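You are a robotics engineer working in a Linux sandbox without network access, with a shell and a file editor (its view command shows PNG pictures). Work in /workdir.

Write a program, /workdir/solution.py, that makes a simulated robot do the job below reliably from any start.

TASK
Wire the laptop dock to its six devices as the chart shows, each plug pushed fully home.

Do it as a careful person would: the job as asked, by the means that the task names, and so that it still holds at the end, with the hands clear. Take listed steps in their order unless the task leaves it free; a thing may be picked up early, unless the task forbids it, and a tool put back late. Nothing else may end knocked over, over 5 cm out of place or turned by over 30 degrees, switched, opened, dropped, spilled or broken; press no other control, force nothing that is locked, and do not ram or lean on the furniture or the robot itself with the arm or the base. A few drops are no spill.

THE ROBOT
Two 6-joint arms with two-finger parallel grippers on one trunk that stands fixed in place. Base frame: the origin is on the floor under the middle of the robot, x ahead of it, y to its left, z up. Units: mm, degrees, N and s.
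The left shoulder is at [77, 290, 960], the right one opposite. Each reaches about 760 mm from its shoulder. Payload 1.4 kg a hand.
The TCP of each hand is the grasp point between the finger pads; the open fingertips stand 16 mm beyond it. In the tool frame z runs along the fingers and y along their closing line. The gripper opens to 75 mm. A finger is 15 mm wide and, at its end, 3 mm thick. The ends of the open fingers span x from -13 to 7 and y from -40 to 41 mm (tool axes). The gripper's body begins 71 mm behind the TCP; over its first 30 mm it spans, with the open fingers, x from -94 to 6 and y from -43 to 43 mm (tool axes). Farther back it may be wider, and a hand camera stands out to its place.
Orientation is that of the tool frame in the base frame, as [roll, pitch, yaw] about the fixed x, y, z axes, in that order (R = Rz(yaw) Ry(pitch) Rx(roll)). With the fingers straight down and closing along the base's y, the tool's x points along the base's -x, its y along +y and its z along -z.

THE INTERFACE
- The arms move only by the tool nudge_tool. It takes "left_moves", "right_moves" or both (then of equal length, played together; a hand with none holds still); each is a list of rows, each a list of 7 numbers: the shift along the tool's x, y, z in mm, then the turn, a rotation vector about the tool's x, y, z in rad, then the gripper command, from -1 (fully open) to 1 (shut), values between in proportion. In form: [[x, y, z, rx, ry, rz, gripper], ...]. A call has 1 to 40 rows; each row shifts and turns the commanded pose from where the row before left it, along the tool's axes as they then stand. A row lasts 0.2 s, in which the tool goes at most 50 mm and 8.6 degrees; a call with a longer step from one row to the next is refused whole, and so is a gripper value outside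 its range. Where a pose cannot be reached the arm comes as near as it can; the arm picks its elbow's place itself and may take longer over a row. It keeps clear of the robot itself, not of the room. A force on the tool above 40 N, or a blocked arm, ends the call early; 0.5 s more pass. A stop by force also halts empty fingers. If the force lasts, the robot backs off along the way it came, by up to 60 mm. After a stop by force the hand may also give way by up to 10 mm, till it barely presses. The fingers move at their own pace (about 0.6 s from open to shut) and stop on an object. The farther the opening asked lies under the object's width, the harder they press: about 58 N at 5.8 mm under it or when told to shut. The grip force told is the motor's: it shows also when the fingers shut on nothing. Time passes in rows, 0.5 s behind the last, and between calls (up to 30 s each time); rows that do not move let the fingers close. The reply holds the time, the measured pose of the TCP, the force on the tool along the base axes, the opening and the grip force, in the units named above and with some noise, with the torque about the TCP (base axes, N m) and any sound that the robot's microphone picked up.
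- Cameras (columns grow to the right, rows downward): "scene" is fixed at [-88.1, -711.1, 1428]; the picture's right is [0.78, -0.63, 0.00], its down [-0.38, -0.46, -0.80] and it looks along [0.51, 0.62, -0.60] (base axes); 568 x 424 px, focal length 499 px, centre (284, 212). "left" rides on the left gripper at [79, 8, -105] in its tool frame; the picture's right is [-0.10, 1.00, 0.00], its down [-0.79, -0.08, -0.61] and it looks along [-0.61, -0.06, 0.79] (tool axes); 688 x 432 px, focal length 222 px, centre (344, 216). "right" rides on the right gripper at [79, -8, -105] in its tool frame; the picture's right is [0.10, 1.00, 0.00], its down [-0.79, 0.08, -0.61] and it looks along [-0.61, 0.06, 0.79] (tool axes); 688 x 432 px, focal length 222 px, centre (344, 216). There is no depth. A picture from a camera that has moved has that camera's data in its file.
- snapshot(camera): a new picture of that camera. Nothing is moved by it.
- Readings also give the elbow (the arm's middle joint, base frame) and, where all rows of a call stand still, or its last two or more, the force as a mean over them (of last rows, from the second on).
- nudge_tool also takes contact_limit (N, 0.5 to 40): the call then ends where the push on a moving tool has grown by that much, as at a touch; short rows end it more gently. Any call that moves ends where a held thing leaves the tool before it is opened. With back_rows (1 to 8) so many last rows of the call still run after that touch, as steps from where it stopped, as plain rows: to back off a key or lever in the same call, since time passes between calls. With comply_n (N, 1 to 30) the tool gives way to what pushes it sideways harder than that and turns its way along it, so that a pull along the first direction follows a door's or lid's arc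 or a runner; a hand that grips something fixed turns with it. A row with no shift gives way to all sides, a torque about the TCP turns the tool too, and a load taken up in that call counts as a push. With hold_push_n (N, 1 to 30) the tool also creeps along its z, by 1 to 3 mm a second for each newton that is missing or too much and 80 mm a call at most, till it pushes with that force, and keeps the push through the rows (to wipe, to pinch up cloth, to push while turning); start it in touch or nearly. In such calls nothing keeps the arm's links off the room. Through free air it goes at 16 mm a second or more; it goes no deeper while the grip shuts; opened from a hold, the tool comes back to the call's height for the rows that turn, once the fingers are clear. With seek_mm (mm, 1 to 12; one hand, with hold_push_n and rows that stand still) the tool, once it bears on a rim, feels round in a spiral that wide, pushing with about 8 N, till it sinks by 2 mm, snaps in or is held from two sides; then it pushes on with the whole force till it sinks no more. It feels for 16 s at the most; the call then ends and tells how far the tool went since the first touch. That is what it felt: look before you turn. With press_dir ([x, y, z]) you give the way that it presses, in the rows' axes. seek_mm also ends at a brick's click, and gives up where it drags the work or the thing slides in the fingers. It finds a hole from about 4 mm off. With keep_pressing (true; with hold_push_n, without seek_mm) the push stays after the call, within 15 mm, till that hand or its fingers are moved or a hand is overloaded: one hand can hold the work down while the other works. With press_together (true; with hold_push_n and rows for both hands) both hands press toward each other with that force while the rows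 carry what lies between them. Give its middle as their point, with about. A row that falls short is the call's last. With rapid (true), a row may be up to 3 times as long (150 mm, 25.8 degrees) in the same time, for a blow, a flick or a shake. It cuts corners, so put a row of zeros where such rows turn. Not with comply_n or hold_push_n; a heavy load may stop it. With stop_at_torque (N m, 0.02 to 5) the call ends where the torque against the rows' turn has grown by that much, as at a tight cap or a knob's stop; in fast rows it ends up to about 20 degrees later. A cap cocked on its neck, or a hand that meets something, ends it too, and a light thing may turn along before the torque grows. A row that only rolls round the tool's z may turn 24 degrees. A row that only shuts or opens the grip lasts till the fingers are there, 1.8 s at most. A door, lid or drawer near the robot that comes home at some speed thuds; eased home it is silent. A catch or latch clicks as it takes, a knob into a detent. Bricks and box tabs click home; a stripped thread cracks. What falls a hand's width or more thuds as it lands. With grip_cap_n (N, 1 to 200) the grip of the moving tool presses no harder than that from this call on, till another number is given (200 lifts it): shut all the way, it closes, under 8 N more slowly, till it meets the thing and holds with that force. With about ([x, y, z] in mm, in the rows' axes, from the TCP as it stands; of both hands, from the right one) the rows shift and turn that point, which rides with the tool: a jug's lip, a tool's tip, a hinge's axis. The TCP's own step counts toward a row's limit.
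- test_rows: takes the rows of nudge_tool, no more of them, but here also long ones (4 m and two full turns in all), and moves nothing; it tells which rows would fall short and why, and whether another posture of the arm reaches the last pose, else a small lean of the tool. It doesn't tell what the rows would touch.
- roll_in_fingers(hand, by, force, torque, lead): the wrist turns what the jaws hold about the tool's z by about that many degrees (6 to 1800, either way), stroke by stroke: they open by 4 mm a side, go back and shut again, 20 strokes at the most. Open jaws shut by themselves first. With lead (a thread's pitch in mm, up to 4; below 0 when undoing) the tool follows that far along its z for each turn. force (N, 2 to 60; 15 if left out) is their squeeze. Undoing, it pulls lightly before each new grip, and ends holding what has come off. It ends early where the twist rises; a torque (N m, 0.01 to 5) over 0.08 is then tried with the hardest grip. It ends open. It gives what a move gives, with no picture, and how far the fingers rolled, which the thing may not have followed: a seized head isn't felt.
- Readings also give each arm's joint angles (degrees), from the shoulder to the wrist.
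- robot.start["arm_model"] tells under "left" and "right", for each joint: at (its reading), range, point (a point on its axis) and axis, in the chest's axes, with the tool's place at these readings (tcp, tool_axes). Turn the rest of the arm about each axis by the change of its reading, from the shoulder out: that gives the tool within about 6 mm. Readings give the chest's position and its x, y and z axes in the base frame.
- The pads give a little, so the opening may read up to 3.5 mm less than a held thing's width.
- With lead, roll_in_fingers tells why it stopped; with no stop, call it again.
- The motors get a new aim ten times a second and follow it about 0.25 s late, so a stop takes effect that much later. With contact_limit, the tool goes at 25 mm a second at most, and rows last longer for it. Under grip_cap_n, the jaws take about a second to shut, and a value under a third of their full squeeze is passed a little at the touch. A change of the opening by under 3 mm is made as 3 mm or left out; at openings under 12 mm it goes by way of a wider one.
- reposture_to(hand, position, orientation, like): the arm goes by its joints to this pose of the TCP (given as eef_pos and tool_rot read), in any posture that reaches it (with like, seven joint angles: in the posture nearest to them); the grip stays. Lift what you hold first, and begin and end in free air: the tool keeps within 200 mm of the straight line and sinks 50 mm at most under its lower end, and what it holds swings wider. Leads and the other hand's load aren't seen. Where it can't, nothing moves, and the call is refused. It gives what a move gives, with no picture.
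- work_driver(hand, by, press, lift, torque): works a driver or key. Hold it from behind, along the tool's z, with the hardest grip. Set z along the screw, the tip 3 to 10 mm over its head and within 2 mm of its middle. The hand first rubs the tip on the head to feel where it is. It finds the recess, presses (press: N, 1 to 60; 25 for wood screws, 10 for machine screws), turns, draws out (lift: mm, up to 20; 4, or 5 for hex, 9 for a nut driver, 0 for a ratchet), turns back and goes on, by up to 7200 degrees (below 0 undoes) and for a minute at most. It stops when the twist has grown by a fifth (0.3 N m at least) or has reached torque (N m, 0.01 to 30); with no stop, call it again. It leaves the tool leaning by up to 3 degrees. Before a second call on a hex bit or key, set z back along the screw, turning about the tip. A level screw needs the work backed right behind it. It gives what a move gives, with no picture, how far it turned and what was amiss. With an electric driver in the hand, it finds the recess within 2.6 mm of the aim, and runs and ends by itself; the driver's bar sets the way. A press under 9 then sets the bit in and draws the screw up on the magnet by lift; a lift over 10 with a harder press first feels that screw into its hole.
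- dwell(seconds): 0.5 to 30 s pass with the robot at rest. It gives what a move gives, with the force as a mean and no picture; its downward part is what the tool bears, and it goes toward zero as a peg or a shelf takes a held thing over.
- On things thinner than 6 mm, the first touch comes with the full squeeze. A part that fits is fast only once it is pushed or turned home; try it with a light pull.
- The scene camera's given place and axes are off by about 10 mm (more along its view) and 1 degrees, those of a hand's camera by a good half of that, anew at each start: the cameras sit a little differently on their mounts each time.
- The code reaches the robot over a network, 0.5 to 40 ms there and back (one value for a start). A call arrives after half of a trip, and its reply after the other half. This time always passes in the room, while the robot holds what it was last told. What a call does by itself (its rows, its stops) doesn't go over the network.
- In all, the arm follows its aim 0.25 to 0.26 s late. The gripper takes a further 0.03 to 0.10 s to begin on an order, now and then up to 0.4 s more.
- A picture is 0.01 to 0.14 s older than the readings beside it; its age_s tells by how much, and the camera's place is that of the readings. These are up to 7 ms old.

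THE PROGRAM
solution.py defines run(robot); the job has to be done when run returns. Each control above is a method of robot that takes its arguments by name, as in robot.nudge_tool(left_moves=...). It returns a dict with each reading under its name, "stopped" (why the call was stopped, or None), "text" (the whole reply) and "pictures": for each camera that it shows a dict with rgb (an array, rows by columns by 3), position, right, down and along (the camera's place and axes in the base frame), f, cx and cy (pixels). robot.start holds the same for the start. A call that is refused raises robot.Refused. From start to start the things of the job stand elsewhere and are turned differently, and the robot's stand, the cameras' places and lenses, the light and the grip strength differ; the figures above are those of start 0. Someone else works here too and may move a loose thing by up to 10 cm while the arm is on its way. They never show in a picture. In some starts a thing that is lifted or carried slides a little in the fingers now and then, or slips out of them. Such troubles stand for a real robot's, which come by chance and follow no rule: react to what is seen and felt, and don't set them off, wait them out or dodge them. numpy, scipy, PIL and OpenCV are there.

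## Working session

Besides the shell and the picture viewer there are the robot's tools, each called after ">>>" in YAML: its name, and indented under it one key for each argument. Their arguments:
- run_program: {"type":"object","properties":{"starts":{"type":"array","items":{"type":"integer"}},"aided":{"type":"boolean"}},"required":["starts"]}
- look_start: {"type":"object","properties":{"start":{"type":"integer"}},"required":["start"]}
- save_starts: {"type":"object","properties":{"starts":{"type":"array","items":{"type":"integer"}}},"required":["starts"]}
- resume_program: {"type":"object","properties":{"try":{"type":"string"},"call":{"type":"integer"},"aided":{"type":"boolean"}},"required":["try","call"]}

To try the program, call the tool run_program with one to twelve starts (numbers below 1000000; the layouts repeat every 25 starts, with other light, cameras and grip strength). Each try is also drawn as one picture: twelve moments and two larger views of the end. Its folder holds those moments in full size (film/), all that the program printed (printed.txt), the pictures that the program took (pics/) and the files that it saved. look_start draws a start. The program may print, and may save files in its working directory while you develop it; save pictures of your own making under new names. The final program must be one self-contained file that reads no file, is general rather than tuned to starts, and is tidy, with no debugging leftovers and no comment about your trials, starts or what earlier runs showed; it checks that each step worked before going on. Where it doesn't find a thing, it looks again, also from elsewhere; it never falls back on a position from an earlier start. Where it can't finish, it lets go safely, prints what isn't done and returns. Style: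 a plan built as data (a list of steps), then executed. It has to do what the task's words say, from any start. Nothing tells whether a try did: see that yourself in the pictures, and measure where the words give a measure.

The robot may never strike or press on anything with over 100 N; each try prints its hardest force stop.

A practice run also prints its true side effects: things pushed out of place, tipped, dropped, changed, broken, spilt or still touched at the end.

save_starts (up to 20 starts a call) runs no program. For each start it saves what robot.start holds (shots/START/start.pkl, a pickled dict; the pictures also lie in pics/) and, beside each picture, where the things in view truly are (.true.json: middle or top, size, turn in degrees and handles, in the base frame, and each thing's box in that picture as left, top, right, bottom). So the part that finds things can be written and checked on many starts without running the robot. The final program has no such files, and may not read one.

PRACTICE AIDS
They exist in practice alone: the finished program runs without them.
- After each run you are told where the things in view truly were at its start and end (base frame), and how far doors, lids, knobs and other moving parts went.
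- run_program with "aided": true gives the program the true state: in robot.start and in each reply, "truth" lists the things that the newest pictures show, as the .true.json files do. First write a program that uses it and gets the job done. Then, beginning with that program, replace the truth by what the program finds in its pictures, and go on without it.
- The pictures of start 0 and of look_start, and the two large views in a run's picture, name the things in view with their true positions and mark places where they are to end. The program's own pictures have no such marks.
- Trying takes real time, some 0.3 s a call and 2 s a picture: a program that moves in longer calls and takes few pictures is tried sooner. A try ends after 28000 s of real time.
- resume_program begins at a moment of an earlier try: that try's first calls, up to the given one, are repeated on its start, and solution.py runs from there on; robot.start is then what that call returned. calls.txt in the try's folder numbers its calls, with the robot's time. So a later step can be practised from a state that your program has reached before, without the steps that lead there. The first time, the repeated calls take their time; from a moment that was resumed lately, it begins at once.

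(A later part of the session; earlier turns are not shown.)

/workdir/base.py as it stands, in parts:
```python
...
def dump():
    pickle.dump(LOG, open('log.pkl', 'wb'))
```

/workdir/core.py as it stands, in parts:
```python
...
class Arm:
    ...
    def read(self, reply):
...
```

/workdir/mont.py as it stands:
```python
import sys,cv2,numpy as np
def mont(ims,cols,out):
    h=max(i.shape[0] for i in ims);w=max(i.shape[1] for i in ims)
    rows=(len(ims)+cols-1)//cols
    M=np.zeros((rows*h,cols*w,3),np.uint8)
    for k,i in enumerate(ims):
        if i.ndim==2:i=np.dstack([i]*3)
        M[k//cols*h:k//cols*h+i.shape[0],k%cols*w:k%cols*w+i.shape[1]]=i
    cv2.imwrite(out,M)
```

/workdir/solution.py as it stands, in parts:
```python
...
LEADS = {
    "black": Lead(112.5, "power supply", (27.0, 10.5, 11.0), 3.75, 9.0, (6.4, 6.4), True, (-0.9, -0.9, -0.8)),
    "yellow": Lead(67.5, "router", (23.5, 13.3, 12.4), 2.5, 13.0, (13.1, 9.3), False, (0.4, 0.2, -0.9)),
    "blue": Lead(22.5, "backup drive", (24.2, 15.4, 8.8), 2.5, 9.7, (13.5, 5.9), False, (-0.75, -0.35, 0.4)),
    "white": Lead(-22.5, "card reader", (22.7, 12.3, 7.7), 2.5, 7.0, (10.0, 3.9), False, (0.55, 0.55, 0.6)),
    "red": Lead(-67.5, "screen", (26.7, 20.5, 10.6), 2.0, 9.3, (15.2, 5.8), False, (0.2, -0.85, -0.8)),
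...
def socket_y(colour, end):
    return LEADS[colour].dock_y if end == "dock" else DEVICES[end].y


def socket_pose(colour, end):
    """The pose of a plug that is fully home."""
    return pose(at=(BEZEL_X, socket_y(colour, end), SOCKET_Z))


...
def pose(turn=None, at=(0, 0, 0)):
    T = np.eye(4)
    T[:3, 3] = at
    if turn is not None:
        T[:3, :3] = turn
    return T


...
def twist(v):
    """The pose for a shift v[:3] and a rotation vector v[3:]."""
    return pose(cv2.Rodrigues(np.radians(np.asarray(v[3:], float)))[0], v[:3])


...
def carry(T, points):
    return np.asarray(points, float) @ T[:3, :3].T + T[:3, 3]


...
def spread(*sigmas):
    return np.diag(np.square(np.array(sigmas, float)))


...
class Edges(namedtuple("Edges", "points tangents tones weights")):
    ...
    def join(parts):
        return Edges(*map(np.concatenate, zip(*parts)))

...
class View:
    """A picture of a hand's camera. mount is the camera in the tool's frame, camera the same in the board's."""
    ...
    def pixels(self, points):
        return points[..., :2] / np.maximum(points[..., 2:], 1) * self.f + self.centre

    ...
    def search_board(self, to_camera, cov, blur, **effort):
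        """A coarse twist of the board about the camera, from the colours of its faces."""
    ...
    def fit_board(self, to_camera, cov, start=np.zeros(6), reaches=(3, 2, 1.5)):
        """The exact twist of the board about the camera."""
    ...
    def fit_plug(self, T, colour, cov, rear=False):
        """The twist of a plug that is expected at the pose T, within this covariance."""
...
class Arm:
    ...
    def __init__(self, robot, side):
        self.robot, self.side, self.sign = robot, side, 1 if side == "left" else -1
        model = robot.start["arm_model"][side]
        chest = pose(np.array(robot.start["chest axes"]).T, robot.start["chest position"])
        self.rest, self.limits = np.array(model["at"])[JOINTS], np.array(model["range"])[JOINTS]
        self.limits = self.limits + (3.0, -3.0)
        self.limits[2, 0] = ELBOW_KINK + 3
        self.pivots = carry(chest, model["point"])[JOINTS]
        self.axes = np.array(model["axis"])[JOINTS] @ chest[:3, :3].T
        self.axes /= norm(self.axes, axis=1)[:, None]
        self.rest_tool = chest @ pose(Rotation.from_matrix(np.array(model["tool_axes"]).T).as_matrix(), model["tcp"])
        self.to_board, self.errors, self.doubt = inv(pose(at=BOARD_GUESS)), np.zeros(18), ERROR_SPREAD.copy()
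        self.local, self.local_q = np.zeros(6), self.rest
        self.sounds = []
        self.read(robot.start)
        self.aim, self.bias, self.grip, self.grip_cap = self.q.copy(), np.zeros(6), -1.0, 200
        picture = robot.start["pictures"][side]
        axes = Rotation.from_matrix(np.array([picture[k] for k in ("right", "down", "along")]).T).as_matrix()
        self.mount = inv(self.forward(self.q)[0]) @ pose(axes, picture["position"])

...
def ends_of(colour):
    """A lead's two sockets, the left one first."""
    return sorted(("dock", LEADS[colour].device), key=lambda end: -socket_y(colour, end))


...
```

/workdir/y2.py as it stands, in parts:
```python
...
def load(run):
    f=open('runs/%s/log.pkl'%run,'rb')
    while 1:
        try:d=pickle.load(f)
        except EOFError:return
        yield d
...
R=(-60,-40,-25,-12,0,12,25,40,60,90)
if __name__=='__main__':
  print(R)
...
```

>>> run_program:
  starts: [102,104,108,111,112,113,114,115,116,117,118,121]

```text
start 102: the program ran to its end; ended at 989 s after 700 calls; force stops 0; side effects: none; picture: runs/041_start102/film.png
truly, at the start (base frame, mm): black lead middle [359.0, 194.0, 743.0]; black plug middle [367.0, 380.0, 745.0], turned -3.0 degrees; black plug middle [350.0, 8.0, 745.0], turned 177.0 degrees; yellow lead middle [433.0, -270.0, 743.0]; yellow plug middle [442.0, -81.0, 746.0], turned -3.0 degrees; yellow plug middle [424.0, -459.0, 746.0], turned 177.0 degrees; blue lead middle [507.0, 217.0, 743.0]; blue plug middle [504.0, 405.0, 744.0], turned 1.0 degrees; blue plug middle [509.0, 31.0, 744.0], turned -179.0 degrees; white lead middle [483.0, -233.0, 743.0]; white plug middle [502.0, -48.0, 744.0], turned -6.0 degrees; white plug middle [465.0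, -419.0, 744.0], turned 174.0 degrees; red lead middle [423.0, 172.0, 743.0]; red plug middle [413.0, 358.0, 745.0], turned 3.0 degrees; red plug middle [433.0, -13.0, 745.0], turned -177.0 degrees; green lead middle [370.0, -236.0, 743.0]
truly, at the end (base frame, mm): black lead middle [466.0, 208.0, 760.0]; black plug middle [546.0, 325.0, 771.0], turned -90.0 degrees; black plug middle [546.0, 83.0, 771.0], turned -91.0 degrees; yellow lead middle [459.0, 129.0, 755.0]; yellow plug middle [549.0, 242.0, 771.0], turned -90.0 degrees; yellow plug middle [549.0, 37.0, 771.0], turned -90.0 degrees; blue lead middle [477.0, 107.0, 758.0]; blue plug middle [546.0, 155.0, 772.0], turned -92.0 degrees; blue plug middle [547.0, -8.0, 771.0], turned -90.0 degrees; white lead middle [452.0, -129.0, 755.0]; white plug middle [547.0, -53.0, 771.0], turned -90.0 degrees; white plug middle [546.0, -216.0, 770.0], turned -88.0 degrees; red lead middle [459.0, -203.0, 755.0]; red plug middle [546.0, -98.0, 772.0], turned -90.0 degrees; red plug middle [545.0, -300.0, 771.0], turned -89.0 degrees; green lead middle [466.0, -271.0, 761.0]

start 104: the program ran to its end; ended at 907 s after 656 calls; force stops 0; side effects: none; picture: runs/041_start104/film.png
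truly, at the start (base frame, mm): black lead middle [446.0, 203.0, 743.0]; black plug middle [440.0, 390.0, 745.0], turned 2.0 degrees; black plug middle [452.0, 17.0, 745.0], turned -178.0 degrees; yellow lead middle [439.0, -338.0, 743.0]; yellow plug middle [415.0, -150.0, 746.0], turned 7.0 degrees; yellow plug middle [463.0, -526.0, 746.0], turned -173.0 degrees; blue lead middle [516.0, 120.0, 743.0]; blue plug middle [535.0, 306.0, 744.0], turned -6.0 degrees; blue plug middle [497.0, -66.0, 744.0], turned 174.0 degrees; white lead middle [486.0, -332.0, 743.0]; white plug middle [470.0, -146.0, 744.0], turned 5.0 degrees; white plug middle [503.0, -518.0, 744.0], turned -175.0 degrees; red lead middle [381.0, 142.0, 743.0]; red plug middle [396.0, 327.0, 745.0], turned -5.0 degrees; red plug middle [366.0, -44.0, 745.0], turned 175.0 degrees; green lead middle [398.0, -293.0, 743.0]
truly, at the end (base frame, mm): black lead middle [464.0, 150.0, 760.0]; black plug middle [546.0, 275.0, 771.0], turned -90.0 degrees; black plug middle [546.0, 32.0, 771.0], turned -90.0 degrees; yellow lead middle [465.0, 104.0, 758.0]; yellow plug middle [549.0, 192.0, 771.0], turned -90.0 degrees; yellow plug middle [549.0, -13.0, 771.0], turned -91.0 degrees; blue lead middle [460.0, 47.0, 755.0]; blue plug middle [547.0, 105.0, 771.0], turned -90.0 degrees; blue plug middle [547.0, -58.0, 771.0], turned -90.0 degrees; white lead middle [454.0, -179.0, 755.0]; white plug middle [546.0, -103.0, 771.0], turned -91.0 degrees; white plug middle [547.0, -265.0, 771.0], turned -90.0 degrees; red lead middle [456.0, -241.0, 761.0]; red plug middle [546.0, -148.0, 771.0], turned -90.0 degrees; red plug middle [546.0, -350.0, 771.0], turned -91.0 degrees; green lead middle [467.0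, -309.0, 759.0]

start 108: the program ran to its end; ended at 932 s after 702 calls; force stops 1, the hardest at 40 N; side effects: none; picture: runs/041_start108/film.png
truly, at the start (base frame, mm): black lead middle [346.0, 249.0, 744.0]; black plug middle [318.0, 434.0, 745.0], turned 6.0 degrees; black plug middle [358.0, 64.0, 745.0], turned -174.0 degrees; yellow lead middle [337.0, -331.0, 743.0]; yellow plug middle [324.0, -142.0, 746.0], turned 4.0 degrees; yellow plug middle [351.0, -520.0, 746.0], turned -176.0 degrees; blue lead middle [380.0, 145.0, 743.0]; blue plug middle [380.0, 332.0, 744.0], turned 0.0 degrees; blue plug middle [380.0, -42.0, 744.0], turned 180.0 degrees; white lead middle [405.0, -242.0, 743.0]; white plug middle [414.0, -56.0, 744.0], turned -3.0 degrees; white plug middle [398.0, -428.0, 744.0], turned 177.0 degrees; red lead middle [308.0, 126.0, 743.0]; red plug middle [315.0, 312.0, 745.0], turned -2.0 degrees; red plug middle [302.0, -60.0, 745.0], turned 178.0 degrees; green lead middle [374.0, -419.0, 743.0]
truly, at the end (base frame, mm): black lead middle [366.0, 157.0, 760.0]; black plug middle [446.0, 275.0, 771.0], turned -90.0 degrees; black plug middle [446.0, 32.0, 771.0], turned -91.0 degrees; yellow lead middle [358.0, 96.0, 757.0]; yellow plug middle [449.0, 192.0, 771.0], turned -89.0 degrees; yellow plug middle [449.0, -13.0, 771.0], turned -90.0 degrees; blue lead middle [358.0, 45.0, 756.0]; blue plug middle [447.0, 105.0, 771.0], turned -91.0 degrees; blue plug middle [446.0, -58.0, 771.0], turned -91.0 degrees; white lead middle [353.0, -182.0, 755.0]; white plug middle [447.0, -103.0, 771.0], turned -91.0 degrees; white plug middle [446.0, -265.0, 771.0], turned -89.0 degrees; red lead middle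 [360.0, -236.0, 761.0]; red plug middle [445.0, -149.0, 771.0], turned -86.0 degrees; red plug middle [445.0, -349.0, 771.0], turned -94.0 degrees; green lead middle [369.0, -305.0, 761.0]

start 111: the program ran to its end; ended at 776 s after 588 calls; force stops 0; side effects: none; picture: runs/041_start111/film.png
truly, at the start (base frame, mm): black lead middle [272.0, 229.0, 743.0]; black plug middle [295.0, 414.0, 745.0], turned -7.0 degrees; black plug middle [250.0, 45.0, 745.0], turned 173.0 degrees; yellow lead middle [366.0, -207.0, 744.0]; yellow plug middle [393.0, -22.0, 746.0], turned -7.0 degrees; yellow plug middle [334.0, -391.0, 746.0], turned 167.0 degrees; blue lead middle [418.0, 289.0, 743.0]; blue plug middle [441.0, 475.0, 744.0], turned -7.0 degrees; blue plug middle [395.0, 104.0, 744.0], turned 173.0 degrees; white lead middle [391.0, -150.0, 743.0]; white plug middle [425.0, 34.0, 744.0], turned -10.0 degrees; white plug middle [377.0, -337.0, 744.0], turned -178.0 degrees; red lead middle [336.0, 299.0, 743.0]; red plug middle [316.0, 484.0, 745.0], turned 6.0 degrees; red plug middle [356.0, 114.0, 745.0], turned -174.0 degrees; green lead middle [340.0, -228.0, 743.0]
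truly, at the end (base frame, mm): black lead middle [366.0, 258.0, 762.0]; black plug middle [446.0, 375.0, 771.0], turned -90.0 degrees; black plug middle [445.0, 133.0, 771.0], turned -91.0 degrees; yellow lead middle [359.0, 179.0, 756.0]; yellow plug middle [449.0, 292.0, 771.0], turned -89.0 degrees; yellow plug middle [448.0, 87.0, 771.0], turned -89.0 degrees; blue lead middle [378.0, 157.0, 758.0]; blue plug middle [447.0, 205.0, 771.0], turned -91.0 degrees; blue plug middle [447.0, 43.0, 771.0], turned -91.0 degrees; white lead middle [393.0, -111.0, 759.0]; white plug middle [447.0, -2.0, 771.0], turned -90.0 degrees; white plug middle [447.0, -165.0, 771.0], turned -90.0 degrees; red lead middle [358.0, -140.0, 756.0]; red plug middle [446.0, -48.0, 771.0], turned -90.0 degrees; red plug middle [446.0, -250.0, 771.0], turned -91.0 degrees; green lead middle [368.0, -211.0, 756.0]

start 112: the program ran to its end; ended at 1134 s after 826 calls; force stops 0; side effects: none; picture: runs/041_start112/film.png
truly, at the start (base frame, mm): black lead middle [333.0, 272.0, 743.0]; black plug middle [353.0, 457.0, 745.0], turned -6.0 degrees; black plug middle [314.0, 87.0, 745.0], turned 174.0 degrees; yellow lead middle [402.0, -192.0, 744.0]; yellow plug middle [431.0, -8.0, 746.0], turned -12.0 degrees; yellow plug middle [354.0, -369.0, 746.0], turned 157.0 degrees; blue lead middle [418.0, 243.0, 746.0]; blue plug middle [421.0, 429.0, 744.0], turned -1.0 degrees; blue plug middle [417.0, 55.0, 744.0], turned 179.0 degrees; white lead middle [377.0, -264.0, 743.0]; white plug middle [382.0, -81.0, 744.0], turned -11.0 degrees; white plug middle [392.0, -449.0, 744.0], turned -179.0 degrees; red lead middle [402.0, 173.0, 743.0]; red plug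 middle [421.0, 358.0, 745.0], turned -6.0 degrees; red plug middle [382.0, -12.0, 745.0], turned 174.0 degrees; green lead middle [283.0, -120.0, 743.0]
truly, at the end (base frame, mm): black lead middle [366.0, 210.0, 760.0]; black plug middle [446.0, 325.0, 771.0], turned -90.0 degrees; black plug middle [446.0, 83.0, 771.0], turned -92.0 degrees; yellow lead middle [377.0, 132.0, 755.0]; yellow plug middle [449.0, 242.0, 771.0], turned -89.0 degrees; yellow plug middle [449.0, 37.0, 771.0], turned -90.0 degrees; blue lead middle [374.0, 108.0, 761.0]; blue plug middle [447.0, 155.0, 771.0], turned -91.0 degrees; blue plug middle [447.0, -8.0, 771.0], turned -90.0 degrees; white lead middle [354.0, -127.0, 753.0]; white plug middle [446.0, -52.0, 770.0], turned -91.0 degrees; white plug middle [446.0, -215.0, 771.0], turned -88.0 degrees; red lead middle [368.0, -174.0, 755.0]; red plug middle [446.0, -98.0, 771.0], turned -91.0 degrees; red plug middle [445.0, -299.0, 771.0], turned -94.0 degrees; green lead middle [367.0, -270.0, 758.0]

start 113: the program ran to its end; ended at 1163 s after 838 calls; force stops 0; side effects: none; picture: runs/041_start113/film.png
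truly, at the start (base frame, mm): black lead middle [334.0, 185.0, 743.0]; black plug middle [351.0, 370.0, 745.0], turned -5.0 degrees; black plug middle [316.0, -1.0, 745.0], turned 175.0 degrees; yellow lead middle [468.0, -275.0, 743.0]; yellow plug middle [474.0, -86.0, 746.0], turned -2.0 degrees; yellow plug middle [457.0, -464.0, 746.0], turned 173.0 degrees; blue lead middle [437.0, 206.0, 743.0]; blue plug middle [420.0, 392.0, 744.0], turned 7.0 degrees; blue plug middle [467.0, 21.0, 744.0], turned -173.0 degrees; white lead middle [463.0, -194.0, 745.0]; white plug middle [432.0, -19.0, 744.0], turned 1.0 degrees; white plug middle [452.0, -361.0, 744.0], turned 154.0 degrees; red lead middle [474.0, 313.0, 743.0]; red plug middle [471.0, 499.0, 745.0], turned 1.0 degrees; red plug middle [477.0, 127.0, 745.0], turned -179.0 degrees; green lead middle [408.0, -298.0, 743.0]
truly, at the end (base frame, mm): black lead middle [415.0, 250.0, 761.0]; black plug middle [496.0, 375.0, 771.0], turned -90.0 degrees; black plug middle [496.0, 132.0, 771.0], turned -89.0 degrees; yellow lead middle [416.0, 201.0, 758.0]; yellow plug middle [499.0, 292.0, 771.0], turned -91.0 degrees; yellow plug middle [499.0, 87.0, 771.0], turned -90.0 degrees; blue lead middle [411.0, 148.0, 757.0]; blue plug middle [497.0, 205.0, 771.0], turned -90.0 degrees; blue plug middle [497.0, 42.0, 771.0], turned -90.0 degrees; white lead middle [403.0, -75.0, 758.0]; white plug middle [497.0, -3.0, 771.0], turned -90.0 degrees; white plug middle [496.0, -165.0, 772.0], turned -90.0 degrees; red lead middle [409.0, -135.0, 755.0]; red plug middle [496.0, -48.0, 771.0], turned -89.0 degrees; red plug middle [494.0, -250.0, 771.0], turned -89.0 degrees; green lead middle [420.0, -217.0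, 755.0]

start 114: the program ran to its end; ended at 878 s after 628 calls; force stops 0; side effects: none; picture: runs/041_start114/film.png
truly, at the start (base frame, mm): black lead middle [493.0, 341.0, 744.0]; black plug middle [441.0, 522.0, 745.0], turned 12.0 degrees; black plug middle [520.0, 158.0, 745.0], turned -168.0 degrees; yellow lead middle [440.0, -249.0, 743.0]; yellow plug middle [426.0, -60.0, 746.0], turned 5.0 degrees; yellow plug middle [456.0, -438.0, 746.0], turned -175.0 degrees; blue lead middle [495.0, 220.0, 743.0]; blue plug middle [506.0, 407.0, 744.0], turned -3.0 degrees; blue plug middle [484.0, 34.0, 744.0], turned 177.0 degrees; white lead middle [488.0, -219.0, 743.0]; white plug middle [477.0, -33.0, 744.0], turned 3.0 degrees; white plug middle [499.0, -406.0, 744.0], turned -177.0 degrees; red lead middle [420.0, 235.0, 743.0]; red plug middle [455.0, 418.0, 745.0], turned -11.0 degrees; red plug middle [385.0, 52.0, 745.0], turned 169.0 degrees; green lead middle [360.0, -164.0, 743.0]
truly, at the end (base frame, mm): black lead middle [467.0, 257.0, 759.0]; black plug middle [546.0, 375.0, 772.0], turned -90.0 degrees; black plug middle [546.0, 132.0, 771.0], turned -91.0 degrees; yellow lead middle [459.0, 179.0, 755.0]; yellow plug middle [549.0, 292.0, 771.0], turned -89.0 degrees; yellow plug middle [549.0, 87.0, 771.0], turned -89.0 degrees; blue lead middle [483.0, 160.0, 758.0]; blue plug middle [547.0, 205.0, 771.0], turned -90.0 degrees; blue plug middle [547.0, 42.0, 771.0], turned -90.0 degrees; white lead middle [455.0, -87.0, 756.0]; white plug middle [547.0, -3.0, 771.0], turned -90.0 degrees; white plug middle [546.0, -166.0, 771.0], turned -89.0 degrees; red lead middle [460.0, -141.0, 762.0];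 red plug middle [546.0, -48.0, 771.0], turned -90.0 degrees; red plug middle [546.0, -250.0, 771.0], turned -90.0 degrees; green lead middle [468.0, -205.0, 761.0]

start 115: the program ran to its end; ended at 860 s after 646 calls; force stops 1, the hardest at 42 N; side effects: none; picture: runs/041_start115/film.png
truly, at the start (base frame, mm): black lead middle [274.0, 205.0, 743.0]; black plug middle [290.0, 390.0, 745.0], turned -5.0 degrees; black plug middle [257.0, 19.0, 745.0], turned 175.0 degrees; yellow lead middle [420.0, -200.0, 743.0]; yellow plug middle [425.0, -11.0, 746.0], turned -3.0 degrees; yellow plug middle [412.0, -388.0, 746.0], turned 178.0 degrees; blue lead middle [433.0, 309.0, 743.0]; blue plug middle [443.0, 496.0, 744.0], turned -3.0 degrees; blue plug middle [423.0, 123.0, 744.0], turned 177.0 degrees; white lead middle [414.0, -260.0, 744.0]; white plug middle [449.0, -77.0, 744.0], turned -3.0 degrees; white plug middle [355.0, -438.0, 744.0], turned 161.0 degrees; red lead middle [317.0, 238.0, 743.0]; red plug middle [327.0, 424.0, 745.0], turned -3.0 degrees; red plug middle [307.0, 53.0, 745.0], turned 177.0 degrees; green lead middle [277.0, -239.0, 743.0]
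truly, at the end (base frame, mm): black lead middle [368.0, 257.0, 760.0]; black plug middle [446.0, 375.0, 771.0], turned -90.0 degrees; black plug middle [446.0, 132.0, 771.0], turned -90.0 degrees; yellow lead middle [359.0, 179.0, 755.0]; yellow plug middle [449.0, 292.0, 771.0], turned -90.0 degrees; yellow plug middle [449.0, 87.0, 771.0], turned -89.0 degrees; blue lead middle [380.0, 159.0, 758.0]; blue plug middle [447.0, 205.0, 771.0], turned -91.0 degrees; blue plug middle [447.0, 42.0, 771.0], turned -90.0 degrees; white lead middle [356.0, -84.0, 755.0]; white plug middle [446.0, -2.0, 771.0], turned -91.0 degrees; white plug middle [445.0, -165.0, 771.0], turned -88.0 degrees; red lead middle [361.0, -132.0, 760.0]; red plug middle [446.0, -48.0, 771.0], turned -90.0 degrees; red plug middle [445.0, -250.0, 771.0], turned -92.0 degrees; green lead middle [368.0, -208.0, 758.0]

start 116: the program ran to its end; ended at 925 s after 680 calls; force stops 1, the hardest at 40 N; side effects: none; picture: runs/041_start116/film.png
truly, at the start (base frame, mm): black lead middle [291.0, 257.0, 743.0]; black plug middle [281.0, 443.0, 745.0], turned 3.0 degrees; black plug middle [300.0, 71.0, 745.0], turned -177.0 degrees; yellow lead middle [431.0, -334.0, 743.0]; yellow plug middle [425.0, -145.0, 746.0], turned 2.0 degrees; yellow plug middle [437.0, -524.0, 746.0], turned -178.0 degrees; blue lead middle [401.0, 144.0, 743.0]; blue plug middle [425.0, 329.0, 744.0], turned -5.0 degrees; blue plug middle [391.0, -44.0, 744.0], turned 175.0 degrees; white lead middle [250.0, -176.0, 743.0]; white plug middle [243.0, 11.0, 744.0], turned 2.0 degrees; white plug middle [258.0, -362.0, 744.0], turned -178.0 degrees; red lead middle [408.0, 232.0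, 743.0]; red plug middle [395.0, 418.0, 745.0], turned 4.0 degrees; red plug middle [421.0, 47.0, 745.0], turned -176.0 degrees; green lead middle [322.0, -263.0, 743.0]
truly, at the end (base frame, mm): black lead middle [365.0, 206.0, 760.0]; black plug middle [446.0, 325.0, 771.0], turned -90.0 degrees; black plug middle [446.0, 82.0, 771.0], turned -90.0 degrees; yellow lead middle [357.0, 140.0, 758.0]; yellow plug middle [449.0, 242.0, 771.0], turned -91.0 degrees; yellow plug middle [449.0, 37.0, 771.0], turned -90.0 degrees; blue lead middle [356.0, 87.0, 756.0]; blue plug middle [446.0, 155.0, 771.0], turned -91.0 degrees; blue plug middle [447.0, -8.0, 771.0], turned -89.0 degrees; white lead middle [352.0, -125.0, 758.0]; white plug middle [447.0, -53.0, 771.0], turned -90.0 degrees; white plug middle [447.0, -215.0, 771.0], turned -90.0 degrees; red lead middle [362.0, -185.0, 758.0]; red plug middle [446.0, -98.0, 771.0], turned -90.0 degrees; red plug middle [445.0, -300.0, 771.0], turned -92.0 degrees; green lead middle [367.0, -259.0, 760.0]

start 117: the program ran to its end; ended at 1039 s after 738 calls; force stops 0; side effects: none; picture: runs/041_start117/film.png
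truly, at the start (base frame, mm): black lead middle [445.0, 119.0, 743.0]; black plug middle [395.0, 298.0, 745.0], turned 15.0 degrees; black plug middle [494.0, -60.0, 745.0], turned -164.0 degrees; yellow lead middle [462.0, -312.0, 744.0]; yellow plug middle [414.0, -132.0, 746.0], turned 10.0 degrees; yellow plug middle [494.0, -494.0, 746.0], turned -178.0 degrees; blue lead middle [519.0, 68.0, 743.0]; blue plug middle [519.0, 255.0, 744.0], turned 0.0 degrees; blue plug middle [518.0, -119.0, 744.0], turned 180.0 degrees; white lead middle [513.0, -163.0, 743.0]; white plug middle [511.0, 24.0, 744.0], turned 2.0 degrees; white plug middle [515.0, -349.0, 744.0], turned -179.0 degrees; red lead middle [450.0, 230.0, 743.0]; red plug middle [455.0, 416.0, 745.0], turned -2.0 degrees; red plug middle [442.0, 44.0, 746.0], turned 176.0 degrees; green lead middle [495.0, -368.0, 744.0]
truly, at the end (base frame, mm): black lead middle [472.0, 203.0, 760.0]; black plug middle [546.0, 324.0, 771.0], turned -89.0 degrees; black plug middle [546.0, 82.0, 771.0], turned -91.0 degrees; yellow lead middle [457.0, 140.0, 755.0]; yellow plug middle [548.0, 242.0, 771.0], turned -89.0 degrees; yellow plug middle [549.0, 37.0, 771.0], turned -90.0 degrees; blue lead middle [468.0, 77.0, 755.0]; blue plug middle [547.0, 155.0, 771.0], turned -92.0 degrees; blue plug middle [547.0, -8.0, 771.0], turned -88.0 degrees; white lead middle [459.0, -126.0, 754.0]; white plug middle [546.0, -52.0, 771.0], turned -91.0 degrees; white plug middle [546.0, -216.0, 771.0], turned -89.0 degrees; red lead middle [460.0, -193.0, 759.0]; red plug middle [546.0, -98.0, 770.0], turned -90.0 degrees; red plug middle [546.0, -300.0, 771.0], turned -89.0 degrees; green lead middle [473.0, -259.0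, 763.0]

start 118: the program ran to its end; ended at 1219 s after 918 calls; force stops 0; side effects: none; picture: runs/041_start118/film.png
truly, at the start (base frame, mm): black lead middle [387.0, 195.0, 743.0]; black plug middle [335.0, 373.0, 745.0], turned 16.0 degrees; black plug middle [438.0, 16.0, 745.0], turned -164.0 degrees; yellow lead middle [377.0, -353.0, 744.0]; yellow plug middle [431.0, -173.0, 746.0], turned -20.0 degrees; yellow plug middle [334.0, -537.0, 746.0], turned 167.0 degrees; blue lead middle [246.0, 14.0, 743.0]; blue plug middle [244.0, 201.0, 744.0], turned 1.0 degrees; blue plug middle [248.0, -173.0, 744.0], turned -179.0 degrees; white lead middle [388.0, -266.0, 744.0]; white plug middle [448.0, -89.0, 744.0], turned -14.0 degrees; white plug middle [303.0, -430.0, 744.0], turned 146.0 degrees; red lead middle [308.0, 74.0, 743.0]; red plug middle [307.0, 260.0, 745.0], turned 0.0 degrees; red plug middle [309.0, -112.0, 745.0], turned -180.0 degrees; green lead middle [328.0, -378.0, 743.0]
truly, at the end (base frame, mm): black lead middle [368.0, 108.0, 755.0]; black plug middle [446.0, 225.0, 771.0], turned -89.0 degrees; black plug middle [446.0, -17.0, 771.0], turned -91.0 degrees; yellow lead middle [358.0, 39.0, 754.0]; yellow plug middle [449.0, 142.0, 771.0], turned -90.0 degrees; yellow plug middle [449.0, -63.0, 771.0], turned -90.0 degrees; blue lead middle [352.0, -15.0, 756.0]; blue plug middle [447.0, 55.0, 771.0], turned -90.0 degrees; blue plug middle [447.0, -108.0, 771.0], turned -91.0 degrees; white lead middle [362.0, -223.0, 755.0]; white plug middle [447.0, -152.0, 771.0], turned -91.0 degrees; white plug middle [446.0, -315.0, 772.0], turned -89.0 degrees; red lead middle [365.0, -278.0,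 757.0]; red plug middle [446.0, -198.0, 771.0], turned -90.0 degrees; red plug middle [445.0, -399.0, 771.0], turned -95.0 degrees; green lead middle [372.0, -355.0, 755.0]

start 121: the program ran to its end; ended at 862 s after 624 calls; force stops 0; side effects: none; picture: runs/041_start121/film.png
truly, at the start (base frame, mm): black lead middle [317.0, 261.0, 743.0]; black plug middle [368.0, 440.0, 745.0], turned -16.0 degrees; black plug middle [266.0, 82.0, 745.0], turned 164.0 degrees; yellow lead middle [365.0, -176.0, 743.0]; yellow plug middle [398.0, 10.0, 746.0], turned -10.0 degrees; yellow plug middle [333.0, -362.0, 746.0], turned 173.0 degrees; blue lead middle [409.0, 80.0, 743.0]; blue plug middle [399.0, 267.0, 744.0], turned 3.0 degrees; blue plug middle [420.0, -106.0, 744.0], turned -177.0 degrees; white lead middle [394.0, -302.0, 744.0]; white plug middle [325.0, -128.0, 744.0], turned 29.0 degrees; white plug middle [432.0, -483.0, 744.0], turned -171.0 degrees; red lead middle [383.0, 189.0, 743.0]; red plug middle [431.0, 366.0, 745.0], turned -12.0 degrees; red plug middle [355.0, 2.0, 745.0], turned 168.0 degrees; green lead middle [269.0, -246.0, 743.0]
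truly, at the end (base frame, mm): black lead middle [366.0, 208.0, 763.0]; black plug middle [446.0, 325.0, 772.0], turned -90.0 degrees; black plug middle [446.0, 82.0, 771.0], turned -91.0 degrees; yellow lead middle [363.0, 122.0, 757.0]; yellow plug middle [449.0, 242.0, 771.0], turned -89.0 degrees; yellow plug middle [449.0, 37.0, 771.0], turned -89.0 degrees; blue lead middle [398.0, 99.0, 757.0]; blue plug middle [447.0, 155.0, 772.0], turned -91.0 degrees; blue plug middle [447.0, -8.0, 771.0], turned -90.0 degrees; white lead middle [355.0, -149.0, 756.0]; white plug middle [447.0, -53.0, 771.0], turned 90.0 degrees; white plug middle [447.0, -215.0, 771.0], turned 90.0 degrees; red lead middle [356.0, -188.0, 760.0]; red plug middle [446.0, -98.0, 771.0], turned -89.0 degrees; red plug middle [446.0, -300.0, 771.0], turned -91.0 degrees; green lead middle [367.0, -260.0, 763.0]
```

```bash
cd /workdir && for d in runs/041_*; do echo "$d printed=$(wc -c < $d/printed.txt) pics=$(ls $d/pics | wc -l) same=$(cmp -s $d/solution.py solution.py && echo yes)"; done; ls runs/041_start113 runs/041_start113/film; tail -5 runs/041_start113/calls.txt | cut -c1-300; ls runs/041_start113/pics | tail -30; cat u8.py
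```

```text
runs/041_start102 printed=0 pics=346 same=yes
runs/041_start104 printed=0 pics=326 same=yes
runs/041_start108 printed=0 pics=348 same=yes
runs/041_start111 printed=0 pics=302 same=yes
runs/041_start112 printed=0 pics=402 same=yes
runs/041_start113 printed=0 pics=402 same=yes
runs/041_start114 printed=0 pics=312 same=yes
runs/041_start115 printed=0 pics=330 same=yes
runs/041_start116 printed=0 pics=340 same=yes
runs/041_start117 printed=0 pics=366 same=yes
runs/041_start118 printed=0 pics=458 same=yes
runs/041_start121 printed=0 pics=308 same=yes
runs/041_start113:
calls.txt
film
film.png
pics
printed.txt
solution.py

runs/041_start113/film:
00_0s.png
01_36s.png
02_83s.png
03_121s.png
04_170s.png
05_278s.png
06_388s.png
07_596s.png
08_699s.png
09_821s.png
10_1012s.png
11_1163s.png
834 1158.0 s reposture_to
835 1159.9 s nudge_tool
836 1160.0 s snapshot
837 1161.3 s reposture_to
838 1163.4 s nudge_tool
851_left.json
851_left.png
856_right.json
856_right.png
859_right.json
859_right.png
862_right.json
862_right.png
864_right.json
864_right.png
867_right.json
867_right.png
870_right.json
870_right.png
873_right.json
873_right.png
876_right.json
876_right.png
881_left.json
881_left.png
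884_left.json
884_left.png
887_left.json
887_left.png
890_left.json
890_left.png
893_left.json
893_left.png
896_left.json
896_left.png
from dev import *
import sys,os
# raw pictures of a run: RUN "start:n,n start:n" k  (pics are numbered otherwise than calls: matched by time)
run=int(sys.argv[1]);k=float(sys.argv[3]) if len(sys.argv)>3 else .58;ims=[]
for part in sys.argv[2].split():
    st,ns=part.split(':');D=f'runs/{run:03d}_start{st}/'
    calls=[l.split() for l in open(D+'calls.txt') if l[0].isdigit()];snaps=[int(c[0]) for c in calls if c[-1]=='snapshot']
    F=[f for f in sorted(glob.glob(D+'pics/*.png'),key=lambda f:int(os.path.basename(f).split('_')[0])) if not os.path.basename(f).startswith('000')]
    for n in map(int,ns.split(',')):
        i=next(i for i,s in enumerate(snaps) if s>=n);I=cv2.imread(F[i])[::-1,::-1]
        if k>.9: I=I[60:340,150:550]
        ims.append(label(cv2.resize(I,None,fx=k,fy=k,interpolation=cv2.INTER_AREA),'%s:%d %s'%(st,snaps[i],os.path.basename(F[i])[-9:-4])))
cv2.imwrite('v/a.png',tile(ims,3))
```

View /workdir/runs/041_start113/film.png

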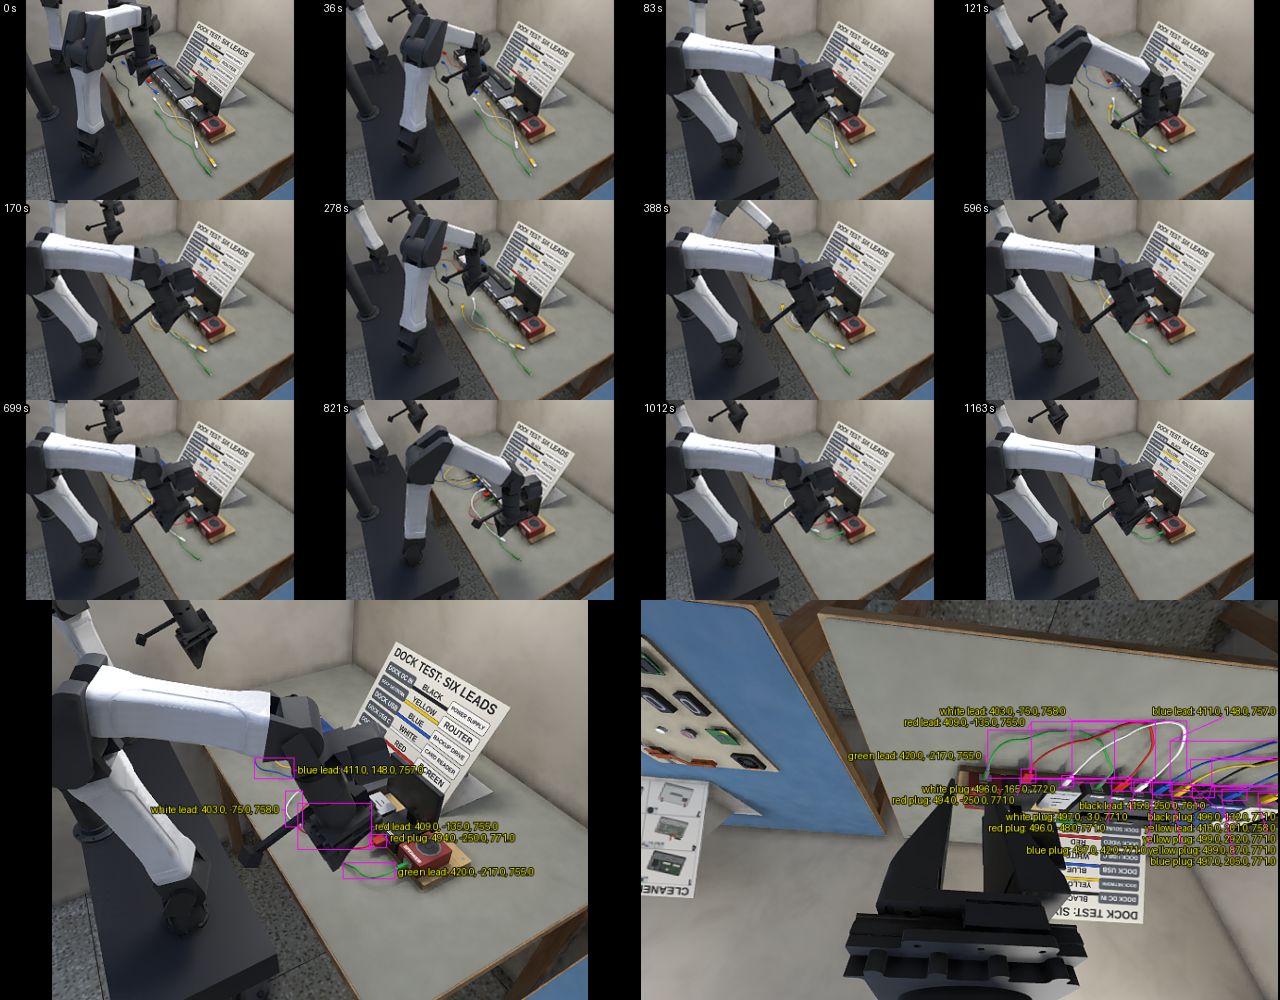

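```bash
cd /workdir && cat > z1.py <<'E'
import glob,os,cv2,numpy as np,sys
run=sys.argv[1];rows=[]
for D in sorted(glob.glob(f'runs/{run}_start*')):
    F=sorted(glob.glob(D+'/pics/*.png'),key=lambda f:int(os.path.basename(f).split('_')[0]))
    print(D,[os.path.basename(f)[:-4] for f in F[-18:]])
E
python3 z1.py 041; sed -n 1,60p dev.py
```

```text
runs/041_start102 ['690_right', '695_left', '697_left', '699_left', '704_left', '714_left', '719_right', '722_right', '725_right', '728_right', '731_right', '734_right', '737_right', '742_left', '745_left', '749_left', '752_left', '755_left']
runs/041_start104 ['646_left', '649_left', '651_left', '653_left', '658_left', '669_left', '674_right', '677_right', '680_right', '683_right', '686_right', '689_right', '692_right', '695_right', '701_left', '704_left', '707_left', '710_left']
runs/041_start108 ['694_left', '697_left', '699_left', '701_left', '706_left', '714_left', '719_right', '723_right', '726_right', '729_right', '732_right', '735_right', '738_right', '741_right', '746_left', '749_left', '752_left', '755_left']
runs/041_start111 ['576_left', '578_left', '583_left', '594_left', '599_right', '602_right', '606_right', '609_right', '612_right', '615_right', '620_left', '623_left', '625_left', '627_left', '630_left', '633_left', '636_left', '639_left']
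runs/041_start112 ['823_left', '825_left', '830_left', '839_left', '844_right', '847_right', '849_right', '851_right', '854_right', '857_right', '860_right', '863_right', '866_right', '872_left', '875_left', '878_left', '881_left', '884_left']
runs/041_start113 ['833_left', '835_left', '840_left', '851_left', '856_right', '859_right', '862_right', '864_right', '867_right', '870_right', '873_right', '876_right', '881_left', '884_left', '887_left', '890_left', '893_left', '896_left']
runs/041_start114 ['617_left', '620_left', '622_left', '624_left', '629_left', '640_left', '645_right', '648_right', '651_right', '654_right', '657_right', '662_left', '665_left', '668_left', '672_left', '675_left', '678_left', '681_left']
runs/041_start115 ['636_left', '638_left', '643_left', '653_left', '658_right', '661_right', '664_right', '667_right', '670_right', '673_right', '678_left', '681_left', '684_left', '687_left', '691_left', '693_left', '695_left', '698_left']
runs/041_start116 ['672_left', '684_left', '690_right', '693_right', '696_right', '699_right', '702_right', '705_right', '708_right', '713_left', '715_left', '717_left', '720_left', '723_left', '725_left', '727_left', '730_left', '733_left']
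runs/041_start117 ['733_right', '735_right', '740_right', '751_right', '754_right', '757_right', '760_right', '763_right', '766_right', '769_right', '772_right', '777_left', '780_left', '783_left', '786_left', '788_left', '790_left', '793_left']
runs/041_start118 ['919_right', '921_right', '926_right', '934_right', '937_right', '940_right', '942_right', '944_right', '948_right', '951_right', '954_right', '957_right', '960_right', '963_right', '966_right', '971_left', '974_left', '977_left']
runs/041_start121 ['611_left', '614_left', '616_left', '618_left', '623_left', '635_left', '640_right', '643_right', '646_right', '649_right', '652_right', '655_right', '658_right', '663_left', '666_left', '670_left', '673_left', '676_left']
import pickle, numpy as np, cv2, glob, json
from mont import mont
from scipy.spatial.transform import Rotation as Rot
np.set_printoptions(precision=2, suppress=True, linewidth=200)
def zoom(i,k): return cv2.resize(np.ascontiguousarray(i),None,fx=k,fy=k,interpolation=cv2.INTER_CUBIC)
def loadlog(n):
    return pickle.load(open(glob.glob(f'/workdir/runs/{n:03d}_*/log.pkl')[0],'rb'))
def plot(series,W=600,H=300,title='',eq=False):
    I=np.full((H,W,3),255,np.uint8);xs=np.concatenate([np.asarray(s[0],float) for s in series]);ys=np.concatenate([np.asarray(s[1],float) for s in series])
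    x0,x1,y0,y1=xs.min(),xs.max()+1e-9,ys.min(),ys.max()+1e-9
    f=lambda x,y:(int(40+(x-x0)/(x1-x0)*(W-50)),int(H-20-(y-y0)/(y1-y0)*(H-40)))
    for t in np.linspace(0,1,5):
        y=y0+t*(y1-y0);cv2.line(I,f(x0,y),f(x1,y),(230,)*3);cv2.putText(I,'%.2f'%y,(0,f(x0,y)[1]),0,.35,(0,0,0));x=x0+t*(x1-x0);cv2.putText(I,'%.2f'%x,(f(x,y0)[0]-15,H-4),0,.35,(0,0,0))
    if y0<0<y1: cv2.line(I,f(x0,0),f(x1,0),(150,)*3)
    cols=[(200,0,0),(0,0,220),(0,150,0),(0,150,200),(150,0,150),(0,0,0)]
    for k,s in enumerate(series):
        P=[f(a,b) for a,b in zip(s[0],s[1])]
        for p in P: cv2.circle(I,p,2,cols[k%6],-1)
        if len(s)<3: cv2.polylines(I,[np.array(P)],False,cols[k%6])
    cv2.putText(I,title,(50,14),0,.5,(0,0,0));return I

def asview(d):
    import core
    if 'rgb' not in d: d['rgb']=cv2.imdecode(d['jpg'],1)
    v=core.View(dict(rgb=d['rgb'],f=d['f'],cx=d['centre'][0]+.5,cy=d['centre'][1]+.5),d['mount'],d['opening']);v.image=d['rgb'].astype(np.float32);v.camera=d['camera'];v.located=d['located'];v.fit_of_board=None
    if 'hidden' in d: v.hidden=np.unpackbits(d['hidden'])[:v.hidden.size].reshape(v.hidden.shape)
    return v
def crop(v,centre3,items=(),R=45,k=4):
    import core
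    Ti=np.linalg.inv(v.camera);u=np.rint(v.pixels(core.carry(Ti,centre3))).astype(int)
    I=cv2.copyMakeBorder(np.clip(v.image[...,::-1]*1.3,0,255).astype(np.uint8),400,400,400,400,0)
    I=zoom(I[400+u[1]-R:400+u[1]+R,400+u[0]-R:400+u[0]+R],k)
    for X,c in items:
        for p in (v.pixels(core.carry(Ti,X))-(u-R)+.5)*k-.5:
            if 0<=p[0]<I.shape[1]-1 and 0<=p[1]<I.shape[0]-1: I[int(p[1]+.5),int(p[0]+.5)]=c
    return I[::-1,::-1].copy()
def tile(ims,n):
    ims=list(ims)
    while len(ims)%n: ims.append(np.zeros_like(ims[0]))
    return np.vstack([np.hstack(ims[i:i+n]) for i in range(0,len(ims),n)])
def label(I,t): cv2.putText(I,str(t),(3,13),0,.45,(0,255,255));return I
def runlog(n,s):
    f=open(f'/workdir/runs/{n:03d}_start{s}/log.pkl','rb');L=[]
    while True:
        try: x=pickle.load(f)
        except Exception: return L
        L+=x if isinstance(x,list) else [x]
def whole(v,items=(),k=1):
    import core
    I=zoom(np.clip(v.image[...,::-1]*1.2,0,255).astype(np.uint8),k)
    for X,c in items:
        X=core.carry(np.linalg.inv(v.camera),X);X=X[X[:,2]>20]
        for u in (v.pixels(X)+.5)*k-.5:
            if 0<=u[0]<I.shape[1]-1 and 0<=u[1]<I.shape[0]-1: I[int(u[1]+.5),int(u[0]+.5)]=c
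    return I[::-1,::-1].copy()
COL=dict(black=(0,0,0),yellow=(0,200,230),blue=(255,60,0),white=(255,255,255),red=(0,0,255),green=(0,170,0))
def mapimg(M,plugs=(),k=.8):
    import core
    I=np.full(M.shows['red'].shape+(3,),140.)
    for c,F in M.shows.items(): I=I*(1-F[...,None])+F[...,None]*COL[c]
```

```bash
cd /workdir && cat runs/041_start113/pics/856_right.json; cat > z2.py <<'E'
import glob,os,cv2,numpy as np,sys,json
from multiprocessing import Pool
from solution import *
BOARD={102:(546,-30),104:(546,-80),108:(446,-80),111:(446,20),112:(446,-30),113:(496,20),114:(546,20),115:(446,20),116:(446,-30),117:(546,-30),118:(446,-130),121:(446,-30)}
def one(st):
    D=glob.glob(f'runs/041_start{st}')[0]
    F=sorted(glob.glob(D+'/pics/*.png'),key=lambda f:int(os.path.basename(f).split('_')[0]))[-17:]
    B=pose(at=(BOARD[st][0]+9.3,BOARD[st][1],741.5));res={}
    for f in F[::-1]:
        j=json.load(open(f[:-4]+'.json'));rgb=cv2.imread(f)[...,::-1]
        cam=inv(B)@pose(Rotation.from_matrix(np.array([j[k] for k in('right','down','along')]).T).as_matrix(),j['position'])
        side=1 if 'left' in f else -1
        R=np.array([(-.1*side,1,0),(-.79,-.08*side,-.61),(-.61,-.06*side,.79)]).T
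        v=View(dict(rgb=rgb,f=j['f'],cx=j['cx'],cy=j['cy']),pose(Rotation.from_matrix(R).as_matrix(),(79,8*side,-105)),24)
        best=None
        for seed in range(4):
            cov=spread(12,12,12,3,3,3)
            s,_=v.search_board(inv(cam),cov,2,tries=500,rounds=18,seed=seed)
            fit=v.fit_board(inv(cam),cov,s,(6,4,3,2,1.5))
            if best is None or fit.share*fit.count>best.share*best.count: best=fit
            if fit.share>.7:break
        if best.share<.55: continue
        v.camera=cam@inv(twist(best.twist))
        c,e=min(((c,e) for c in LEADS for e in ends_of(c)),key=lambda s:abs(socket_y(*s)-v.camera[1,3]))
        S=socket_pose(c,e);p=v.fit_plug(inv(v.camera)@S,c,spread(4,.5,.4,1,1,1))
        u=np.rint(v.pixels(carry(inv(v.camera)@S,(-8,0,0)))).astype(int)
        I=cv2.copyMakeBorder(cv2.imread(f),100,100,100,100,0)[u[1]+100-30:u[1]+100+30,u[0]+100-30:u[0]+100+30][::-1,::-1]
        res.setdefault((c,e),(-p.twist[0],p.share,I.copy(),os.path.basename(f)))
    return st,res
if __name__=='__main__':
    import pickle
    out=dict(Pool(6).map(one,BOARD));pickle.dump(out,open('z2.pkl','wb'))
    K=[(c,e) for c in LEADS for e in ends_of(c)]
    print('    ',' '.join('%8s'%(c[:3]+'/'+e[:4]) for c,e in K))
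    rows=[]
    for st,r in out.items():
        print(st,' ',' '.join('%8s'%('%.1f'%r[k][0] if k in r else '-') for k in K))
        row=[]
        for k in K:
            I=cv2.resize(r[k][2],None,fx=2.2,fy=2.2,interpolation=cv2.INTER_CUBIC) if k in r else np.zeros((132,132,3),np.uint8)
            cv2.putText(I,str(st),(2,12),0,.4,(0,255,255));row.append(I)
        rows.append(np.hstack(row))
    cv2.imwrite('v/ends.png',np.vstack(rows))
E
OMP_NUM_THREADS=1 timeout 560 python3 z2.py
```

```text
{"position": [355.2, -344.5, 878.8], "right": [-0.0972, 0.9949, -0.0282], "down": [0.4436, 0.0686, 0.8936], "along": [0.8909, 0.0744, -0.448], "f": 221.5, "cx": 344.0, "cy": 216.0, "age_s": 0.039}     bla/powe bla/dock yel/rout yel/dock blu/back blu/dock whi/dock whi/card red/dock red/scre gre/dock gre/spea
102          -        -      0.5        -        -     -0.0     -0.3        -     -0.5        -      0.2      0.7
104        0.3     -0.2     -0.0        -        -      0.1      0.1        -     -0.8        -        -      0.0Traceback (most recent call last):
  File "/workdir/z2.py", line 40, in <module>
    I=cv2.resize(r[k][2],None,fx=2.2,fy=2.2,interpolation=cv2.INTER_CUBIC) if k in r else np.zeros((132,132,3),np.uint8)
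      ~~~~~~~~~~^^^^^^^^^^^^^^^^^^^^^^^^^^^^^^^^^^^^^^^^^^^^^^^^^^^^^^^^^^
cv2.error: OpenCV(4.12.0) /io/opencv/modules/imgproc/src/resize.cpp:4208: error: (-215:Assertion failed) !ssize.empty() in function 'resize'
```

```bash
cd /workdir && python3 - <<'E'
s=open('z2.py').read()
a=s.index("        c,e=min(");b=s.index("    return st,res")
s=s[:a]+'''        for c,e in ((c,e) for c in LEADS for e in ends_of(c)):
            dy=abs(socket_y(c,e)-v.camera[1,3])
            if dy>110: continue
            S=socket_pose(c,e);p=v.fit_plug(inv(v.camera)@S,c,spread(4,.5,.4,1,1,1))
            u=np.rint(v.pixels(carry(inv(v.camera)@S,(-8,0,0)))).astype(int)
            if not(30<u[0]<650 and 10<u[1]<400): continue
            I=cv2.copyMakeBorder(cv2.imread(f),100,100,100,100,0)[u[1]+100-30:u[1]+100+30,u[0]+100-30:u[0]+100+30][::-1,::-1]
            q=p.share-dy/200
            if (c,e) not in res or q>res[c,e][4]: res[c,e]=(-p.twist[0],p.share,I.copy(),os.path.basename(f),q)
'''+s[b:]
s=s.replace("[-17:]","[-NP[st]:]").replace("def one(st)","NP={102:12,104:12,108:12,111:14,112:14,113:14,114:12,115:14,116:16,117:14,118:14,121:12}\ndef one(st)")
s=s.replace("for seed in range(4)","for seed in range(8)").replace("spread(12,12,12,3,3,3)","spread(12,12,12,3,3,3)*(1+seed%3)")
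open('z2.py','w').write(s)
E
OMP_NUM_THREADS=1 timeout 570 python3 z2.py
```

```text
     bla/powe bla/dock yel/rout yel/dock blu/back blu/dock whi/dock whi/card red/dock red/scre gre/dock gre/spea
102        0.4     -0.1      0.5      1.1     -0.3     -0.0     -0.3      0.3     -0.5      0.3      0.2      0.6
104        0.3     -0.2      0.5      0.5      0.2      0.0      0.1     -0.4     -0.7     -0.3      0.1      0.1
108       -0.3     -0.4      0.6      0.5        -      0.6      0.1     -0.2      0.3      0.6      0.0     -0.5
111       -0.5     -0.2      0.4      1.3     -0.3     -0.1      0.1        -      0.1     -0.1     -0.0      0.4
112        0.2     -0.3      0.6      0.4      0.4     -0.0      0.3      0.2      0.2        -      0.1        -
113          -     -0.3        -      0.3     -0.0     -0.2     -0.2     -0.6     -0.3      1.3      0.3      0.3
114          -     -0.1        -      0.9      0.2      0.3     -0.1     -0.2      0.2      0.3      1.0      0.2
115        0.1      0.3      1.1      0.7     -0.1      0.2      0.8      0.7      0.3      0.5      0.6      0.3
116       -0.4     -0.0      0.5      1.2      1.5      0.1     -0.2      0.0      0.4      0.6      0.3      0.1
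117        0.1     -0.3      1.5      0.4      0.5      0.1      0.2        -      0.5      0.2      0.1     -0.1
118          -     -0.1        -      0.8        -      0.1      0.2     -0.5      0.3      1.1      0.3      0.2
121       -0.7     -0.1      0.2      0.4     -0.5     -0.1     -0.1        -     -0.4      0.1      0.4      0.3
```

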